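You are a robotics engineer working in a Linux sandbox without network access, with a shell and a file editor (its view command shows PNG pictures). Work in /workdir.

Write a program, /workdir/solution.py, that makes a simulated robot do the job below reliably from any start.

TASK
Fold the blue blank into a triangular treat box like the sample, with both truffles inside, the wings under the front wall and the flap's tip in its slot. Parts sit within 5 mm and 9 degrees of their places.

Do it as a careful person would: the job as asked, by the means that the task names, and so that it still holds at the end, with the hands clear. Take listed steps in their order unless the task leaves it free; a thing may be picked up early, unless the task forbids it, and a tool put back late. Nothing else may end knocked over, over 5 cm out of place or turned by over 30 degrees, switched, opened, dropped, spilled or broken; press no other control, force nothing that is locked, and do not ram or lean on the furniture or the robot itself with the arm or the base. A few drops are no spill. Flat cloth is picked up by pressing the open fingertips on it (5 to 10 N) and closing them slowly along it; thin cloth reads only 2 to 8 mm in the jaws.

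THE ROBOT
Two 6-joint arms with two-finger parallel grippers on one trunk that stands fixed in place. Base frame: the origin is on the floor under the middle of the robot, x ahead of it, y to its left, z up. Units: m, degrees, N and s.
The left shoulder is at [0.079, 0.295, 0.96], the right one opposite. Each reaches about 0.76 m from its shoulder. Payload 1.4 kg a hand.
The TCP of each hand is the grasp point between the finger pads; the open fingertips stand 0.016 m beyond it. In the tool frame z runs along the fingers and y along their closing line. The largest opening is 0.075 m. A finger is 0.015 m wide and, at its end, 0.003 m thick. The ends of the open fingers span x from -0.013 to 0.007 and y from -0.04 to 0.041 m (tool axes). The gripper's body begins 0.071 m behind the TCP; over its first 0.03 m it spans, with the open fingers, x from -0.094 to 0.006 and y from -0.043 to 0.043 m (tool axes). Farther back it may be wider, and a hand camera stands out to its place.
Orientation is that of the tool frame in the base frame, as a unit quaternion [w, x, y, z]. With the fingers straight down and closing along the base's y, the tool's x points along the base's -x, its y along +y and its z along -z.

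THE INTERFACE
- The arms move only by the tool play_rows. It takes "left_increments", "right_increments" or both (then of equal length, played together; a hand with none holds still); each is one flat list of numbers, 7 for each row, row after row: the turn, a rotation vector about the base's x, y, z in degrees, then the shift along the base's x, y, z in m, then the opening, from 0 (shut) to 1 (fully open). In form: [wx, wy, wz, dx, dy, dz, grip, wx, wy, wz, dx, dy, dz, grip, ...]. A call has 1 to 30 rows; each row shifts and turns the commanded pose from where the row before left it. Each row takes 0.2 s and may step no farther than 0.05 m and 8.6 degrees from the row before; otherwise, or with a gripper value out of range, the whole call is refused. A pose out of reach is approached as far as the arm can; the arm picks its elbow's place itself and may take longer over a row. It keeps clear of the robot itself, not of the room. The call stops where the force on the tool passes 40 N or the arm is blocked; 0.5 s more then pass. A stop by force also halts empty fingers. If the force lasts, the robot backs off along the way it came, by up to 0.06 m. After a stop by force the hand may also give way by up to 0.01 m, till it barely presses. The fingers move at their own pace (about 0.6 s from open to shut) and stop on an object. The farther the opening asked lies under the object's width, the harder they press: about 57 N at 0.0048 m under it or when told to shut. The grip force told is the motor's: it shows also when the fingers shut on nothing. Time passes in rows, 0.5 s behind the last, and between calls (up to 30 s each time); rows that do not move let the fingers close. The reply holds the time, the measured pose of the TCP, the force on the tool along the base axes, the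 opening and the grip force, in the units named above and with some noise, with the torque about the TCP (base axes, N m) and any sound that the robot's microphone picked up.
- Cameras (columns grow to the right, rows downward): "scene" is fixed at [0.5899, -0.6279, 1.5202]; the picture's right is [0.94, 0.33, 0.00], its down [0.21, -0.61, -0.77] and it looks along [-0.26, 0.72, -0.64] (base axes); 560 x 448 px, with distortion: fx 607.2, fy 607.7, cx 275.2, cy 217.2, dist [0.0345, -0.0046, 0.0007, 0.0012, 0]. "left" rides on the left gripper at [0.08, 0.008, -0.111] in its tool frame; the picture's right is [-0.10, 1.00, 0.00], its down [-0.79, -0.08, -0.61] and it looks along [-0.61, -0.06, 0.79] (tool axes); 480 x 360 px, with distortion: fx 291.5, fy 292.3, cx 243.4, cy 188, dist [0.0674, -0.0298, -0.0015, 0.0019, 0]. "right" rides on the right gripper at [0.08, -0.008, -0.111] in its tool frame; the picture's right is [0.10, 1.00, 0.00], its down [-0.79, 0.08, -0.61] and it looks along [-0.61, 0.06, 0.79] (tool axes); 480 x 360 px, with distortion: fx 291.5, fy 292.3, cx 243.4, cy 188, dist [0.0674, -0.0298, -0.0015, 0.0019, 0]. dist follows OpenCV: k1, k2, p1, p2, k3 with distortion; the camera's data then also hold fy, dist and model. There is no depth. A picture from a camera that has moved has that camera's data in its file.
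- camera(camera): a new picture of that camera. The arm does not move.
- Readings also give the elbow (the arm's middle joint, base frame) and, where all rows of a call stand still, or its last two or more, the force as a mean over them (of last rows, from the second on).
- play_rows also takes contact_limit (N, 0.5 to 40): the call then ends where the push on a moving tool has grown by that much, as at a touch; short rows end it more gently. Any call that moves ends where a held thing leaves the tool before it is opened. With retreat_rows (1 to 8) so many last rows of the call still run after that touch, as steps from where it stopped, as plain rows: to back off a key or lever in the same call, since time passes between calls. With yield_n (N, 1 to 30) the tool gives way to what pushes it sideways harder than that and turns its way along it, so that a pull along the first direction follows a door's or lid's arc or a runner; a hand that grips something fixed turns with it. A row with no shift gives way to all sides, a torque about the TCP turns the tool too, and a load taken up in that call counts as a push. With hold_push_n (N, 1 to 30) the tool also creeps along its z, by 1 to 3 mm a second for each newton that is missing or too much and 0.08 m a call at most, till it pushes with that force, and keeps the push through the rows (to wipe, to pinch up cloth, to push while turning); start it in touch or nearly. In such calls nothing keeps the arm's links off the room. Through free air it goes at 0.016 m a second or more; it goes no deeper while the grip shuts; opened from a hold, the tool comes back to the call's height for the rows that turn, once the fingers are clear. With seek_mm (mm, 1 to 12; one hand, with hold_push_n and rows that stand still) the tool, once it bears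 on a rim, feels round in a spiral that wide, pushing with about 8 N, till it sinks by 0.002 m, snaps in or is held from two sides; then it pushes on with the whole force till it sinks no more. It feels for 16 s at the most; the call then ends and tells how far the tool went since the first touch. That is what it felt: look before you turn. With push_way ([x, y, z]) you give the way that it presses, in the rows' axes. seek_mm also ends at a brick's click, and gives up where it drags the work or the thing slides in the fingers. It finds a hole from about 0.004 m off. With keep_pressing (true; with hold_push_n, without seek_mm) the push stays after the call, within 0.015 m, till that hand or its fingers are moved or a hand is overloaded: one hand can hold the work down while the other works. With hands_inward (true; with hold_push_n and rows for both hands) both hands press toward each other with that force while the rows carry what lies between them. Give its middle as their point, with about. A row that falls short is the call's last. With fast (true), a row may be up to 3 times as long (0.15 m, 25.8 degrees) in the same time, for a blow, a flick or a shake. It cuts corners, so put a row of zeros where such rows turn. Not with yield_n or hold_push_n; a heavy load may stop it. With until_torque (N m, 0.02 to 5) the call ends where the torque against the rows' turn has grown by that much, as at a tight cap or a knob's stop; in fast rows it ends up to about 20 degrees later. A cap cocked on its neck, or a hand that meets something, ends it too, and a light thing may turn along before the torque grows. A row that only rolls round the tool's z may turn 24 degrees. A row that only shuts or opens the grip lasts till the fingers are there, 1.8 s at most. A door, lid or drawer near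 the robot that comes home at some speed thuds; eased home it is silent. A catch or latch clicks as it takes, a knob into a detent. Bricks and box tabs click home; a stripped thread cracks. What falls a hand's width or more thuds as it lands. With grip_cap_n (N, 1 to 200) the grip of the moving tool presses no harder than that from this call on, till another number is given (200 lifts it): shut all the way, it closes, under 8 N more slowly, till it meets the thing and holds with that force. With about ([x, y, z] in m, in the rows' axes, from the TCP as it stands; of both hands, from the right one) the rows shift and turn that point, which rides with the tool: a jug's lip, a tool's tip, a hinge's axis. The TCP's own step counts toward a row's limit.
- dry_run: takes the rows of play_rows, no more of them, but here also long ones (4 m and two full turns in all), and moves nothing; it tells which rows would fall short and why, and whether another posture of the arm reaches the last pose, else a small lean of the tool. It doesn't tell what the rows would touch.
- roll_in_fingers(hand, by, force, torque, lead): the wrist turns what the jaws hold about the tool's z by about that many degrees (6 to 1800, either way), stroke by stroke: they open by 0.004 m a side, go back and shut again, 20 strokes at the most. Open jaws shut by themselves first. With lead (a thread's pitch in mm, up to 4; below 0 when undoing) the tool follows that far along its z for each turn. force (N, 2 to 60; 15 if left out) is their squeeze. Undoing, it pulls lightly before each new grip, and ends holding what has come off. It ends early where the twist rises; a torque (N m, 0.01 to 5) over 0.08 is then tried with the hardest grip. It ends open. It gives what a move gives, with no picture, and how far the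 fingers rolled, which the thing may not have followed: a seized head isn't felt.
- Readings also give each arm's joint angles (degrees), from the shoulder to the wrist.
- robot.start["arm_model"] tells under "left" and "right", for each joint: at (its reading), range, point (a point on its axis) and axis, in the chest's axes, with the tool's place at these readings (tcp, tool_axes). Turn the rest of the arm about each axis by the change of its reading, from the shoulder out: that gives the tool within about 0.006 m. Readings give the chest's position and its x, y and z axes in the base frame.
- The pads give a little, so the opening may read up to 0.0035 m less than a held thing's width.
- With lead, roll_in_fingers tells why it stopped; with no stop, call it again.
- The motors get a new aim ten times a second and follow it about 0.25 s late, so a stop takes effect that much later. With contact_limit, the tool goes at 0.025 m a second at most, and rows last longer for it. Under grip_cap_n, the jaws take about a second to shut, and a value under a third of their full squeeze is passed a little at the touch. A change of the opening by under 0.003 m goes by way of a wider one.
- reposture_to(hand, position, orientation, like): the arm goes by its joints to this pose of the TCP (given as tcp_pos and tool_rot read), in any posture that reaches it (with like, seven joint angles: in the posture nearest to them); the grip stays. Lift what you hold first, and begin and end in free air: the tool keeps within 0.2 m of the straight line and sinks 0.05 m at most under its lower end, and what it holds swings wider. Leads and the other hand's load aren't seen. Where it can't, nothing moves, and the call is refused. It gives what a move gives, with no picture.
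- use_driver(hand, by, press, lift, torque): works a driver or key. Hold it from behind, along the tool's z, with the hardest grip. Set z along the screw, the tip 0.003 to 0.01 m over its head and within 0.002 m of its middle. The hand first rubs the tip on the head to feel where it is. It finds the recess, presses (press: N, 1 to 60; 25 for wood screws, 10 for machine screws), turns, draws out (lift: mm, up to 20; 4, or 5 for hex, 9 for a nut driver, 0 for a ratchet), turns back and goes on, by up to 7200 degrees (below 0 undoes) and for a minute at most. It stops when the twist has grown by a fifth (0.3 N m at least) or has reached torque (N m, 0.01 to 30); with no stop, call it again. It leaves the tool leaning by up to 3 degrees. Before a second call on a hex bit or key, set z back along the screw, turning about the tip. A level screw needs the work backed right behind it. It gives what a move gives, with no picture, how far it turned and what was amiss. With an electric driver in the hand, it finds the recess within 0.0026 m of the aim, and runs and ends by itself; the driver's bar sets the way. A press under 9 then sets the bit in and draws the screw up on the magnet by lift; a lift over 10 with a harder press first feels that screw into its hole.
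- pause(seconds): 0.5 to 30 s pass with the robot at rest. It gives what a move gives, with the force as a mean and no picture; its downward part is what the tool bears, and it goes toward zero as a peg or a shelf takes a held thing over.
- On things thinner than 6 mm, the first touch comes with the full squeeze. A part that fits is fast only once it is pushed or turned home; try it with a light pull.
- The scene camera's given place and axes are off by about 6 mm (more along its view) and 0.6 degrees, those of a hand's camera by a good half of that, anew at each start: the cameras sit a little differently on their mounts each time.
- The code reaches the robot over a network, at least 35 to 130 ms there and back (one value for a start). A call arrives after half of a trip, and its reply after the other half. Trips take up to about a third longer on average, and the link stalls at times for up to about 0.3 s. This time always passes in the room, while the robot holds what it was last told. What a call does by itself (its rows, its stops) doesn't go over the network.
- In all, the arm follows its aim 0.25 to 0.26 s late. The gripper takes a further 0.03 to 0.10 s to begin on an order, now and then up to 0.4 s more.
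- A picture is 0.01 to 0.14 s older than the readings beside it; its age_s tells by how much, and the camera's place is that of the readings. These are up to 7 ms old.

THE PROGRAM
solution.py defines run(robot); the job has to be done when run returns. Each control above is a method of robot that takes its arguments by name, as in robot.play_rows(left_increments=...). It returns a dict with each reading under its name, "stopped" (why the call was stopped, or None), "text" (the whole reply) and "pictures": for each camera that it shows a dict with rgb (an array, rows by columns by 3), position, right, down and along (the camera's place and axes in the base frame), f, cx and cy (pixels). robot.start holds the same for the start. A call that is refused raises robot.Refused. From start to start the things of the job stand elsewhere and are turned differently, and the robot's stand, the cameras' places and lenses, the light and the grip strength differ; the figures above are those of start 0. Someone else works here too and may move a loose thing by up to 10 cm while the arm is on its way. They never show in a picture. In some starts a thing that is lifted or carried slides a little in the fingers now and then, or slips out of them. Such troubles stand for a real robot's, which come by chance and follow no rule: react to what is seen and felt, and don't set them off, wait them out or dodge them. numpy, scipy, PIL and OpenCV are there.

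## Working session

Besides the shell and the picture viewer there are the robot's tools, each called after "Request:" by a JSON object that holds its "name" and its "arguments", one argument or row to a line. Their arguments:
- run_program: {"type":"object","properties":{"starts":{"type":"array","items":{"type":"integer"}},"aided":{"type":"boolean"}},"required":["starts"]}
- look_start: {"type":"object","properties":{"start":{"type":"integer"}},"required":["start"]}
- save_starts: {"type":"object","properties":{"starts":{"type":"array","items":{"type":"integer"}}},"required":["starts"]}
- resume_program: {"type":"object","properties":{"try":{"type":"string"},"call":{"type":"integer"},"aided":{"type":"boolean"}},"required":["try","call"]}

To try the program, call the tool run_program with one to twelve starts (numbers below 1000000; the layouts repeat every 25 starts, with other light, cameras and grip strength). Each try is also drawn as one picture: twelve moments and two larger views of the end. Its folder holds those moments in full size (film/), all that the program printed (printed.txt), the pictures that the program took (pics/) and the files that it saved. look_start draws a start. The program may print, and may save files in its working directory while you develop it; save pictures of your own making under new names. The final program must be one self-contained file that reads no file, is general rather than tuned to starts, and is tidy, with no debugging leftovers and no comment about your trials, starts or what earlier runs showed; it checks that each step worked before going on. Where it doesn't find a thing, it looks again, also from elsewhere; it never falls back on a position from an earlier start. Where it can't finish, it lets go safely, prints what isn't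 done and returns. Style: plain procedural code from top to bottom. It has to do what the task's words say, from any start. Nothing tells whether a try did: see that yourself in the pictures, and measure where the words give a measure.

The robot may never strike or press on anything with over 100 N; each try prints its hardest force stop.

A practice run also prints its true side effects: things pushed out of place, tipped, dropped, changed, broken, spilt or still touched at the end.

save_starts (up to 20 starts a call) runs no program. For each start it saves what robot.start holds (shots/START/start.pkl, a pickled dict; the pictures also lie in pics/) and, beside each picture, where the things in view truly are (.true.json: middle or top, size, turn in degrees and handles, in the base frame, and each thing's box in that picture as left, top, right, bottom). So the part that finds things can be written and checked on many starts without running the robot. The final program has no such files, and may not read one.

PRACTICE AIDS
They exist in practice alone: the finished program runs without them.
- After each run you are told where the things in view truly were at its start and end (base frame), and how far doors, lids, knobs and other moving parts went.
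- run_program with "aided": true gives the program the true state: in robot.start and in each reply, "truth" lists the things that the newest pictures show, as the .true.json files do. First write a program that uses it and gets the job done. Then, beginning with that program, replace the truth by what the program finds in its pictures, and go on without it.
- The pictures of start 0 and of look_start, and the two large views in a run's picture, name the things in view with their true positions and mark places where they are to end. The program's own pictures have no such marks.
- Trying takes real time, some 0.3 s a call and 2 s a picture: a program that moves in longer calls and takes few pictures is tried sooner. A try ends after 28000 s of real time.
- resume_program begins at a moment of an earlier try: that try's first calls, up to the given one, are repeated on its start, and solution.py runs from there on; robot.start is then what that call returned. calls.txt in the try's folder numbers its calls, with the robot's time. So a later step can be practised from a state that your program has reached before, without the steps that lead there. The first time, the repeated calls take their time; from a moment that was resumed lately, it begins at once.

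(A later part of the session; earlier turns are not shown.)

```bash
cd /workdir && ls && wc -l p2/*.py && cat p2/a_geom.py
```

```text
__pycache__
a.png
an1.py
an2.py
an3.py
an4.py
an5.py
an6.py
b.png
ba.py
e1.py
e10.py
e2.py
e3.py
e4.py
e5.py
geo.py
lib_dev.py
m0.png
m12.png
m18.png
m6.png
mk.sh
mk2.sh
mock.py
mock2.py
obs.pkl
p2
parts
pics
rect.py
runs
shots
show.py
solution.py
start0
top.py
  174 p2/a_geom.py
  135 p2/b_vis.py
  297 p2/c_ctl.py
  259 p2/d_fold.py
   52 p2/e_job.py
   49 p2/z_dev.py
  966 total
import cv2
import numpy as np
from scipy.spatial.transform import Rotation

# ---------------------------------------------------------------- geometry
# Lengths are in mm and angles in degrees, except joint angles (radians).


def rot(vector):
    return cv2.Rodrigues(np.asarray(vector, float))[0]


def rotvec(R):
    return Rotation.from_matrix(R).as_rotvec()


def frame(R=np.eye(3), p=(0, 0, 0)):
    T = np.eye(4)
    T[:3, :3], T[:3, 3] = R, p
    return T


def shift(x=0, y=0, z=0):
    return frame(p=(x, y, z))


def turn_x(angle):
    return frame(rot([np.radians(angle), 0, 0]))


def turn_y(angle):
    return frame(rot([0, np.radians(angle), 0]))


def turn_z(angle):
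    return frame(rot([0, 0, np.radians(angle)]))


def inv(T):
    return frame(T[:3, :3].T, -T[:3, :3].T @ T[:3, 3])


def apply(T, points):
    return np.asarray(points, float) @ T[:3, :3].T + T[:3, 3]


def nearest_rotation(M):
    U, _, V = np.linalg.svd(M)
    return U @ V


def gap(A, B):
    """Shift and rotation vector that lead from pose A to pose B."""
    return np.r_[B[:3, 3] - A[:3, 3], rotvec(B[:3, :3] @ A[:3, :3].T)]


def between(A, B, step, turn):
    """Poses from A (left out) to B, at most step and turn apart."""
    d = gap(A, B)
    n = int(np.ceil(max(1, np.linalg.norm(d[:3]) / step, np.degrees(np.linalg.norm(d[3:])) / turn)))
    return [frame(rot(d[3:] * t) @ A[:3, :3], A[:3, 3] + d[:3] * t) for t in np.arange(1, n + 1) / n]


def sin(angle):
    return np.sin(np.radians(angle))


def cos(angle):
    return np.cos(np.radians(angle))


def wrap(angle):
    return (angle + 180) % 360 - 180


# ---------------------------------------------------------------- the blank
# Its frame: origin in the middle of the base, x along the ridge, y toward the back wall.

TABLE = 750.0
CARD = 1.5
# name: parent, a point on the crease, the way the flat panel points from it, flat outline
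PANELS = {
    'base': (None, (0, 0), 0, [(-50, -35), (50, -35), (50, 35), (-50, 35)]),
    'front': ('base', (0, -35), -90, [(-50, -35), (-50, -103), (50, -103), (50, -35)]),
    'back': ('base', (0, 35), 90, [(50, 35), (50, 107.2), (-50, 107.2), (-50, 35)]),
    'flap': ('back', (0, 107.2), 90, [(50, 107.2), (9.05, 151.35), (-9.05, 151.35), (-50, 107.2)]),
    'tip': ('flap', (0, 151.35), 90, [(9.05, 151.35), (5.9, 160.5), (-5.9, 160.5), (-9.05, 151.35)]),
    'right end': ('base', (50, 0), 0, [(50, -33.4), (108.4, 0), (50, 33.4)]),
    'left end': ('base', (-50, 0), 180, [(-50, 33.4), (-108.4, 0), (-50, -33.4)]),
    'right wing': ('right end', (79.3, -16.65), -60, [(55.5, -30.4), (68.8, -47.6), (103, -27.9), (103.15, -2.9)]),
    'left wing': ('left end', (-79.3, -16.65), -120, [(-103.15, -2.9), (-103, -27.9), (-68.8, -47.6), (-55.5, -30.4)]),
}
NAMES = list(PANELS)
FOLDS = NAMES[1:]
PATTERNED = ('front', 'flap')
CREASE = {n: shift(*point, CARD / 2) @ turn_z(way) for n, (_, point, way, _) in PANELS.items()}
OUTLINE = {n: np.c_[v[3], np.full(len(v[3]), CARD / 2)] for n, v in PANELS.items()}


def panel_frames(place, angles):
    """For each panel the transform from the flat blank to the room."""
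    frames = {'base': shift(place[0], place[1], TABLE) @ turn_z(place[2])}
    for n, angle in zip(FOLDS, angles):
        frames[n] = frames[PANELS[n][0]] @ CREASE[n] @ turn_y(-angle) @ inv(CREASE[n])
    return frames


def rest_angle(deepest):
    """Where a crease springs back to from its deepest fold."""
    return max(0.0, 0.63 * (deepest - 18))


def rim_samples():
    """Points along the panels' edges, with each one's panel and its edge's direction."""
    owner, points, along = [], [], []
    for k, n in enumerate(NAMES):
        for a, b in zip(OUTLINE[n], np.roll(OUTLINE[n], -1, 0)):
            length = np.linalg.norm(b - a)
            for s in np.linspace(2.5, length - 2.5, int(length / (1.5 if n == 'tip' else 3.5))):
                owner.append(k)
                along.append((b - a) / length)
                points.append(a + s * along[-1])
    return np.array(owner), np.array(points), np.array(along)


RIM_OWNER, RIM, RIM_ALONG = rim_samples()


# ---------------------------------------------------------------- arm model

JOINTS = [0, 1, 3, 4, 5, 6]
TIP = shift(4, 0, 15)
DOWN = frame(np.diag([-1.0, 1, -1]))


def make_arm(start, hand):
    model, chest = start['arm_model'][hand], np.array(start['chest position'])
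    axes = np.array(model['axis'])[JOINTS]
    side = 1 if hand == 'left' else -1
    camera_axes = [[-0.0975 * side, -0.7871, -0.609], [0.9952, -0.077 * side, -0.0597 * side], [0, -0.612, 0.7908]]
    arm = dict(zero=np.radians(model['at'])[JOINTS], range=np.radians(model['range'])[JOINTS],
               axis=axes / np.linalg.norm(axes, axis=1)[:, None], point=(np.array(model['point'])[JOINTS] + chest) * 1000,
               tool=frame(nearest_rotation(np.array(model['tool_axes']).T), (np.array(model['tcp']) + chest) * 1000) @ TIP,
               mount_read=inv(TIP) @ frame(nearest_rotation(camera_axes), (80, 8 * side, -111)))
    arm['mount'] = arm['mount_read']
    return arm


def forward(arm, q, jacobian=False):
    """Pose of the point between the fingertips."""
    T, axes, points = np.eye(4), [], []
    for axis, point, angle in zip(arm['axis'], arm['point'], q - arm['zero']):
        axes.append(T[:3, :3] @ axis)
        points.append(apply(T, point))
        R = rot(axis * angle)
        T = T @ frame(R, point - R @ point)
    T = T @ arm['tool']
    if jacobian:
        return T, np.vstack([np.cross(axes, T[:3, 3] - points).T, np.transpose(axes)])
    return T


def inverse(arm, pose, q):
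    weight = np.array([1e-3] * 3 + [1] * 3)
    for _ in range(30):
        T, J = forward(arm, q, True)
        error, J = gap(T, pose) * weight, J * weight[:, None]
        if np.abs(error).max() < 1e-6:
            break
        step = np.linalg.solve(J.T @ J + 1e-6 * np.eye(6), J.T @ error)
        q = q + step * min(1, 0.4 / np.abs(step).max())
    return q
```

```bash
cd /workdir && cat p2/b_vis.py p2/c_ctl.py
```

```text
# ---------------------------------------------------------------- pictures


def camera_pose(picture):
    axes = np.c_[picture['right'], picture['down'], picture['along']]
    return frame(nearest_rotation(axes), np.array(picture['position']) * 1000)


def project(picture, camera, points):
    local = apply(inv(camera), points)
    x, y = np.moveaxis(local[..., :2] / np.maximum(local[..., 2:], 1), -1, 0)
    k1, k2, p1, p2, _ = picture['dist']
    r2 = np.minimum(x * x + y * y, 2.0)
    radial = 1 + k1 * r2 + k2 * r2 * r2
    return np.stack([picture['f'] * (x * radial + 2 * p1 * x * y + p2 * (r2 + 2 * x * x)) + picture['cx'],
                     picture['fy'] * (y * radial + p1 * (r2 + 2 * y * y) + 2 * p2 * x * y) + picture['cy']], -1)


def rays(picture, camera, pixels):
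    K = np.array([[picture['f'], 0, picture['cx']], [0, picture['fy'], picture['cy']], [0, 0, 1]])
    flat = cv2.undistortPoints(np.asarray(pixels, float).reshape(-1, 1, 2), K, np.array(picture['dist']))[:, 0]
    return np.c_[flat, np.ones(len(flat))] @ camera[:3, :3].T


def sample(image, pixels):
    """Image values at the pixels; NaN outside."""
    grid = pixels.astype(np.float32).reshape(len(pixels), -1, 2)
    values = cv2.remap(image, grid[..., 0], grid[..., 1], cv2.INTER_LINEAR,
                       borderMode=cv2.BORDER_CONSTANT, borderValue=np.nan)
    return values.reshape(pixels.shape[:-1])


def blueness(picture):
    """How much bluer than red each pixel is; NaN on the dark robot."""
    rgb = picture['rgb'].astype(np.float32)
    blue = (rgb[..., 2] - rgb[..., 0]) / (rgb.sum(2) + 30)
    smooth = cv2.GaussianBlur(rgb, (0, 0), 0.8)
    dark = ((smooth.max(2) < 95) & (np.ptp(smooth, axis=2) < 22)).astype(np.uint8)
    dark = cv2.dilate(cv2.morphologyEx(dark, cv2.MORPH_OPEN, np.ones((3, 3), np.uint8)), np.ones((5, 5), np.uint8))
    blue[dark > 0] = np.nan
    return blue


def first_hit(frames, origin, directions):
    """For each ray the first panel it meets (-1: none) and how blue that face is."""
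    depth, panel, level = np.full(len(directions), np.inf), np.full(len(directions), -1), np.zeros(len(directions))
    for k, n in enumerate(NAMES):
        o, d = apply(inv(frames[n]), origin), directions @ frames[n][:3, :3]
        t = (CARD / 2 - o[2]) / (d[:, 2] + 1e-12)
        corner = OUTLINE[n][:, :2]
        side = np.roll(corner, -1, 0) - corner
        offset = (o[:2] + t[:, None] * d[:, :2])[:, None] - corner
        hit = (side[:, 0] * offset[..., 1] >= side[:, 1] * offset[..., 0]).all(1) & (t > 0) & (t < depth)
        depth[hit], panel[hit], level[hit] = t[hit], k, 0.5 if o[2] < 0 and n in PATTERNED else 1
    return panel, level


def rim_points(frames, chosen=slice(None), ahead=0):
    T = np.array([frames[n] for n in NAMES])[RIM_OWNER[chosen]]
    return np.einsum('nij,nj->ni', T[:, :3, :3], RIM[chosen] + ahead * RIM_ALONG[chosen]) + T[:, :3, 3]


def expected_edges(picture, camera, frames):
    """Rim points that should show as a step in blueness: index, pixel, normal toward the less blue side, step."""
    points = rim_points(frames)
    pixels = project(picture, camera, points)
    along = project(picture, camera, rim_points(frames, ahead=0.5)) - pixels
    normal = np.c_[along[:, 1], -along[:, 0]] / (np.linalg.norm(along, axis=1)[:, None] + 1e-9)
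    probes = np.concatenate([pixels + k * normal for k in (-3.5, -1, 1, 3.5)])
    panel, level = (v.reshape(4, -1) for v in first_hit(frames, camera[:3, 3], rays(picture, camera, probes)))
    step = level[1] - level[2]
    good = ((panel[1] == RIM_OWNER) | (panel[2] == RIM_OWNER)) & (level[0] == level[1]) & (level[2] == level[3])
    good &= (step != 0) & (apply(inv(camera), points)[:, 2] > 30)
    good &= ((pixels > 4) & (pixels < np.array(picture['rgb'].shape[1::-1]) - 5)).all(1)
    index = np.nonzero(good)[0]
    return index, pixels[index], normal[index] * np.sign(step[index, None]), np.abs(step[index])


def find_steps(blue, pixels, normal, step, reach):
    """How far along its normal each expected step lies; NaN where there is none."""
    offsets = np.arange(-reach - 3, reach + 3.01, 0.5)
    line = pixels[:, None] + offsets[:, None] * normal[:, None]
    profile = sum(sample(blue, line + k * normal[:, None, ::-1] * [-1, 1]) for k in (-1, 0, 1)) / 3
    windows = np.lib.stride_tricks.sliding_window_view(profile, 13, axis=1)
    drop = np.nan_to_num(windows[..., :6].mean(2) - windows[..., 7:].mean(2), nan=-1)
    best = (drop * (1 - 0.3 * (offsets[6:-6] / reach) ** 2)).argmax(1)
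    window, drop = windows[np.arange(len(best)), best], drop[np.arange(len(best)), best]
    high, low = window[:, :2].mean(1), window[:, -2:].mean(1)
    fine = (((window - low[:, None]) / (high - low + 1e-9)[:, None]).sum(1) - 6.5) / 2
    found = (drop > 0.06 * step) & (best > 0) & (best < len(offsets) - 13) & (np.abs(fine) < 2)
    return np.where(found, offsets[best + 6] + fine, np.nan)


def edge_score(blurred, pixels, normal, reach):
    """How well a blurred picture supports the expected steps, summed over the last axis."""
    drop = sample(blurred, pixels - reach * normal) - sample(blurred, pixels + reach * normal)
    return np.nan_to_num(np.clip(drop / 0.12, -1, 1)).sum(-1)


def fingertip_pixel(picture, guess):
    """The end of the dark finger that points up the picture near guess, or None."""
    zoom, left, top = 6, int(guess[0]) - 32, int(guess[1]) - 28
    grey = picture['rgb'][top:top + 64, left:left + 64].astype(np.float32).mean(2)
    dark, bright = np.percentile(grey[-10:], 8), np.median(grey[:30])
    if bright - dark < 50:
        return None
    mask = cv2.resize(grey, None, fx=zoom, fy=zoom, interpolation=cv2.INTER_CUBIC) < (dark + bright) / 2
    labels = cv2.connectedComponents(cv2.morphologyEx(mask.astype(np.uint8), cv2.MORPH_OPEN, np.ones((11, 11), np.uint8)))[1]
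    mask = labels == np.bincount(labels[-1], minlength=2)[1:].argmax() + 1
    width = mask.sum(1)
    end = np.argmax(width >= 3 * zoom)
    if not (zoom <= end <= 54 * zoom and 4 * zoom < width[end + 2 * zoom] < 10 * zoom):
        return None
    column = np.nonzero(mask[end + zoom:end + 2 * zoom])[1].mean()
    return np.array([left + (column + 0.5) / zoom - 0.5, top + end / zoom - 0.5])


def flat_candidates(picture, camera):
    """Places (x, y, yaw) where a flat blank fits the picture, the best first, each with its score."""
    cell, corner, half = 3, np.array([130, -330]), 60
    x, y = np.meshgrid(corner[0] + cell * np.arange(250), corner[1] + cell * np.arange(290))
    plan = sample(blueness(picture), project(picture, camera, np.stack([x, y, np.full(x.shape, TABLE)], -1)))
    plan = np.nan_to_num(np.clip((plan - 0.015) * 30, -1, 1))
    found = []
    for yaw in range(-180, 180, 4):
        shape = np.zeros((2 * half + 1, 2 * half + 1), np.uint8)
        for outline in OUTLINE.values():
            cv2.fillPoly(shape, [np.round(apply(turn_z(yaw), outline)[:, :2] / cell + half).astype(np.int32)], 1)
        border = cv2.dilate(shape, np.ones((9, 9), np.uint8)) - shape
        scores = cv2.matchTemplate(plan, (shape / shape.sum() - border / border.sum()).astype(np.float32) / 2, cv2.TM_CCORR)
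        row, column = np.unravel_index(scores.argmax(), scores.shape)
        found.append((float(scores.max()), (*(corner + cell * (np.array([column, row]) + half)), yaw)))
    return sorted(found, reverse=True)


# ---------------------------------------------------------------- moving the arms

HANDS = ('left', 'right')
FULL_OPENING = 75.0
FRICTION = np.radians([0.38, 1.3, 0.68, 0.95, 0.8, 0.72])  # how far a moving joint trails its command
SAG = np.radians([0, -0.3, 0, -0.1, 0, 0])
STIFFNESS = np.array([80, 80, 80, 10, 10, 10]) * 1000.0  # N mm per radian
# corners of the gripper's body and camera, from the fingertips
BULK = [(x, y, z) for y in (-43, 43) for x, z in ((-98, -86), (2, -86), (-98, -130))] + [(96, -30, -120), (96, 30, -120)]

# The estimate: both arms' joint errors, the blank's place and its crease angles.
ERRORS = {'left': slice(0, 6), 'right': slice(6, 12)}
PLACE = slice(12, 15)
ANGLES = slice(15, 23)
SLOT_OF = {n: 15 + k for k, n in enumerate(FOLDS)}

state = {}


class Trouble(Exception):
    """A step did not work."""


def read_arm(reply, hand):
    arm = state[hand]
    w, x, y, z = reply[hand + '_tool_rot']
    pose = frame(Rotation.from_quat([x, y, z, w]).as_matrix(), np.array(reply[hand + '_tcp_pos']) * 1000) @ TIP
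    arm['q'] = inverse(arm, pose, np.radians(reply[hand + '_joint angles'])[JOINTS])
    arm['width'], arm['squeeze'] = reply[hand + '_width'] * 1000, reply[hand + '_gripper_force']


def set_up(robot):
    state.update(robot=robot, estimate=np.zeros(23), sounds='', doubt={},
                 covariance=np.diag(np.array([1, 1.5, 1.5, 3, 3, 3] * 2 + [15, 15, 3] + [0.3] * 8) ** 2))
    for hand in HANDS:
        arm = state[hand] = make_arm(robot.start, hand)
        read_arm(robot.start, hand)
        arm.update(command=arm['q'], aim=arm['q'], way=np.zeros(6), opening=FULL_OPENING, seen=False)


def errors(hand):
    return np.radians(state['estimate'][ERRORS[hand]])


def tip_pose(hand, key='q'):
    return forward(state[hand], state[hand][key] + errors(hand))


def joints_for(hand, pose, near):
    return inverse(state[hand], pose, near + errors(hand)) - errors(hand)


def heading(hand, point):
    """Direction and distance from the arm's shoulder to a point."""
    x, y = (point[:2] - state[hand]['point'][0][:2])
    return np.degrees(np.arctan2(y, x)), np.hypot(x, y)


def leeway(hand, poses):
    """The least room, in degrees to a joint limit or mm of the gripper's body to the table, along the poses."""
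    arm, room = state[hand], np.inf
    way, _ = heading(hand, poses[0][:3, 3])
    q = np.radians([way, 40, 70, 70, 90, 0])
    for pose in between(forward(arm, q), poses[0], 200, 30)[:-1]:
        q = joints_for(hand, pose, q)
    for pose in poses:
        q = joints_for(hand, pose, q)
        if np.abs(gap(forward(arm, q + errors(hand)), pose)).max() > 0.05:
            return -90
        limits = np.degrees(np.r_[q - arm['range'][:, 0], arm['range'][:, 1] - q])
        room = min(room, limits.min(), np.degrees(q[2]) - 15, apply(pose, BULK)[:, 2].min() - TABLE - 5)
    return room


def choose(hand, poses_for, options, what):
    """The first option whose poses leave the arm good room, else the roomiest."""
    best, most = None, 4
    for option in options:
        room = leeway(hand, poses_for(option))
        if room >= 10:
            return option
        if room > most:
            best, most = option, room
    if best is None:
        raise Trouble('%s is out of reach' % what)
    return best


def play(rows_of, still=2, **options):
    """Send each hand its rows (joint command, opening), then some rows that stand still."""
    numbers = {hand: [] for hand in rows_of}
    for k in range(max(map(len, rows_of.values())) + still):
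        steps = {}
        for hand, rows in rows_of.items():
            arm = state[hand]
            before = forward(arm, arm['command']) @ inv(TIP)
            arm['command'], arm['opening'] = rows[min(k, len(rows) - 1)]
            d = gap(before, forward(arm, arm['command']) @ inv(TIP))
            steps[hand] = np.r_[np.degrees(d[3:]), d[:3] / 1000]
        parts = 1 + int(max(max(np.linalg.norm(s[:3]) / 8.4, np.linalg.norm(s[3:]) / 0.048) for s in steps.values()))
        for hand, s in steps.items():
            numbers[hand] += [[*(s / parts), np.clip(state[hand]['opening'] / FULL_OPENING, 0, 1)]] * parts
    count = len(numbers[hand])
    for chunk in np.array_split(np.arange(count), -(-count // 30)):
        reply = state['robot'].play_rows(**{hand + '_increments': np.array(rows)[chunk].ravel().tolist()
                                            for hand, rows in numbers.items()}, **options)
        for hand in HANDS:
            read_arm(reply, hand)
        state['sounds'] += reply['text'] if 'click' in reply['text'] else ''
        if reply['stopped']:
            for hand in rows_of:
                state[hand].update(command=state[hand]['q'], aim=state[hand]['q'])
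            raise Trouble('the arm was stopped: ' + reply['stopped'])


def plan(hand, poses, opening=None, press=0, step=20, turn=5):
    """Rows through the poses, leading the joints by their friction and by the downward press (N)."""
    arm, rows = state[hand], []
    openings = np.broadcast_to(arm['opening'] if opening is None else opening, len(poses))
    q, previous = arm['aim'], arm['q']
    for start, pose, width in zip([tip_pose(hand, 'aim')] + poses, poses, openings):
        for point in between(start, pose, step, turn):
            q = joints_for(hand, point, q)
            if (q < arm['range'][:, 0] + 0.03).any() or (q > arm['range'][:, 1] - 0.03).any() or q[2] < 0.2:
                raise Trouble('a pose is out of the %s arm\'s reach' % hand)
            arm['way'], previous = np.clip(arm['way'] + (q - previous) / np.radians(0.12), -1, 1), q
            rows.append((q + SAG + FRICTION * arm['way'] - forward(arm, q, True)[1][2] * press / STIFFNESS, width))
    arm['aim'] = q
    return rows


def move(hand, *poses, still=2, **how):
    play({hand: plan(hand, list(poses), **how)}, still)


def settle(hand, tolerance=0.8):
    """Work the joints up to their aim, in free air."""
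    arm = state[hand]
    for _ in range(4):
        T, J = forward(arm, arm['q'], True)
        if np.linalg.norm(gap(T, forward(arm, arm['aim']))[:3]) < tolerance:
            return
        missing, lag = arm['aim'] - arm['q'], arm['command'] - arm['q'] - SAG
        arm['way'] = np.sign(missing) * (np.abs(missing) * np.linalg.norm(J[:3], axis=0) > tolerance / 3)
        lead = arm['aim'] + arm['way'] * np.maximum(0.9 * FRICTION, arm['way'] * lag)
        play({hand: [(np.where(arm['way'], lead, arm['q'] + lag / 2) + SAG, arm['opening'])]})


def grip(hand, opening, still=3, **options):
    play({hand: [(state[hand]['command'], opening)]}, still, **options)


def eased(hand, pose):
    """The pose, its fingers tilted away from the shoulder as far as the arm's reach needs."""
    spot = shift(*pose[:3, 3]) @ turn_z(heading(hand, pose[:3, 3])[0])
    tilts = [spot @ turn_y(-tilt) @ inv(spot) @ pose for tilt in range(0, 61, 4)]
    return choose(hand, lambda tilted: [tilted], tilts, 'a pose')


def travel(hand, pose, opening=None, height=90):
    """Go to a pose by way of free air, at least that high over the table."""
    arm, rows = state[hand], []
    for k, stop in enumerate((tip_pose(hand, 'aim'), pose)):
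        above = eased(hand, shift(z=max(0, TABLE + height - stop[2, 3])) @ stop)
        q = arm['aim']
        for point in between(tip_pose(hand, 'aim'), above, 100, 20):
            q = joints_for(hand, eased(hand, point) if k else point, q)
        stops = np.linspace(arm['aim'], q, 2 + int(np.degrees(np.abs(q - arm['aim']).max()) / 7))[1:]
        rows += plan(hand, [forward(arm, joints + errors(hand)) for joints in stops], opening if k else None, step=45, turn=8)
    play({hand: rows + plan(hand, [pose], opening, step=25, turn=7)})


def upright(hand, point, tilt):
    """A pose at the point, the fingers tilted away from the shoulder."""
    return shift(*point) @ turn_z(heading(hand, np.array(point))[0]) @ turn_y(-tilt) @ DOWN


# ---------------------------------------------------------------- keeping track of the blank


def blank():
    return panel_frames(state['estimate'][PLACE], state['estimate'][ANGLES])


def angle_of(name):
    return state['estimate'][SLOT_OF[name]]


def crease(name):
    """Frame on a crease: x along the parent's plane toward the panel, y along the crease, z off the inner face."""
    return blank()[PANELS[name][0]] @ CREASE[name]


def expect(name, angle, spread):
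    """Note the angle that a crease should have now, and how unsure that is."""
    k = SLOT_OF[name]
    state['estimate'][k] = angle
    state['covariance'][k, :] = state['covariance'][:, k] = 0
    state['covariance'][k, k] = 0.3 ** 2
    state['doubt'][name] = spread


def may_have_moved(distance, turn):
    state['doubt']['place'] = np.maximum(state['doubt'].get('place', 0), (distance, turn))


def calibrate_camera(hand, picture):
    """Find the camera's place on the hand from the fully open fingertips."""
    arm = state[hand]
    ends = np.array([[2, -39.3, 0], [2, 39.3, 0]])
    pixels = [fingertip_pixel(picture, guess) for guess in project(picture, arm['mount_read'], ends)]
    if pixels[0] is None or pixels[1] is None:
        return False
    d = rays(picture, arm['mount_read'], pixels)
    depth = np.linalg.lstsq(np.c_[-d[0], d[1]], ends[1] - ends[0], rcond=None)[0]
    arm['mount'] = frame(arm['mount_read'][:3, :3], ends.mean(0) - depth @ d / 2)
    return True


def search(picture, blue, view, estimate, doubt):
    """Scan the doubtful place and angles for the best match with the picture."""
    known = np.isfinite(blue).astype(np.float32)
    blurred = cv2.GaussianBlur(np.nan_to_num(blue), (0, 0), 2) / (cv2.GaussianBlur(known, (0, 0), 2) + 1e-6)
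    blurred[known == 0] = np.nan
    estimate = estimate.copy()
    distance, turn = doubt['place']
    cell = max(2.5, distance / 12)
    grid = np.stack(np.meshgrid(*[np.arange(-distance, distance + 0.1, cell)] * 2), -1).reshape(-1, 2)
    trials = []
    for yaw in np.linspace(-turn, turn, 1 + 2 * int(np.ceil(turn / 2.5))):
        camera, frames = view(estimate + np.eye(23)[14] * yaw)
        index, _, normal, _ = expected_edges(picture, camera, frames)
        if len(index):
            pixels = project(picture, camera, rim_points(frames, index) + np.c_[grid, np.zeros(len(grid))][:, None])
            scores = edge_score(blurred, pixels, normal, 2 + cell)
            trials.append((scores.max(), *grid[scores.argmax()], yaw))
    if trials:
        estimate[PLACE] += max(trials)[1:]
    for name in FOLDS:
        if doubt.get(name, 0) > 3:
            trials = []
            for change in np.linspace(-2, 2, 1 + 2 * int(doubt[name] * 0.7)) * doubt[name]:
                _, pixels, normal, _ = expected_edges(picture, *view(estimate + np.eye(23)[SLOT_OF[name]] * change))
                score = edge_score(blurred, pixels, normal, 3) - len(pixels) * 0.3 if len(pixels) else 0
                trials.append((score - (change / doubt[name]) ** 2, change))
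            estimate[SLOT_OF[name]] += max(trials)[1]
    return estimate


def look(hand):
    """Fit the blank to a new picture of the hand's camera and update the estimate; False if it does not fit."""
    arm, picture = state[hand], state['robot'].camera(camera=hand)['pictures'][hand]
    if not arm['seen'] and arm['width'] > FULL_OPENING - 2 and not calibrate_camera(hand, picture):
        return False
    q = inverse(arm, camera_pose(picture) @ inv(arm['mount_read']), arm['q'])
    blue, prior = blueness(picture), state['estimate']
    doubt = {'place': (2.5, 1), **state['doubt']}
    drift = np.zeros(23)
    drift[ERRORS[hand]] = 0.15, 0.15, 0.15, 0.6, 0.4, 0.3
    drift[PLACE] = np.array(doubt['place'])[[0, 0, 1]] / 2 if 'place' in state['doubt'] else 0.2
    drift[ANGLES] = [doubt.get(n, 0.3) for n in FOLDS]
    information = np.linalg.inv(state['covariance'] + np.diag(drift ** 2))

    def view(x):
        return forward(arm, q + np.radians(x[ERRORS[hand]])) @ arm['mount'], panel_frames(x[PLACE], x[ANGLES])

    def across(x):
        camera, frames = view(x)
        return (project(picture, camera, rim_points(frames, index[found])) * normal[found]).sum(1)

    x = search(picture, blue, view, prior, doubt if arm['seen'] else {**doubt, 'place': np.maximum(doubt['place'], (45, 10))})
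    for reach in (9, 6, 4, 3, 3) if arm['seen'] else (20, 14, 9, 6, 4, 3, 3):
        index, pixels, normal, step = expected_edges(picture, *view(x))
        if len(index) < 25:
            return False
        offset = find_steps(blue, pixels, normal, step, reach)
        found = np.isfinite(offset)
        if found.sum() < 25:
            return False
        here = across(x)
        J = np.stack([across(x + d) - here for d in np.eye(23) * 0.01], 1) / 0.01
        change = np.zeros(23)
        for _ in range(5):
            miss = offset[found] - J @ change
            weight = step[found] ** 2 / (1 + (miss * 4 / reach) ** 2) / (reach / 1.5) ** 2
            change = np.linalg.solve(information + (J.T * weight) @ J, (J.T * weight) @ offset[found] + information @ (prior - x))
        x = x + change
    plain = (step == 1) & np.isfinite(sample(blue, pixels + 4 * normal) + sample(blue, pixels - 4 * normal))
    matched = plain[found] & (np.abs(miss) < 1.5)
    state['fit'] = dict(x=x, view=view(x), picture=picture, pixels=pixels, found=found, miss=miss, matched=matched.sum(), plain=plain.sum())
    if matched.sum() < max(25, 0.7 * plain.sum()):
        return False
    state.update(estimate=x, covariance=np.linalg.inv(information + (J.T * weight) @ J), doubt={})
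    arm['seen'] = True
    return True
```

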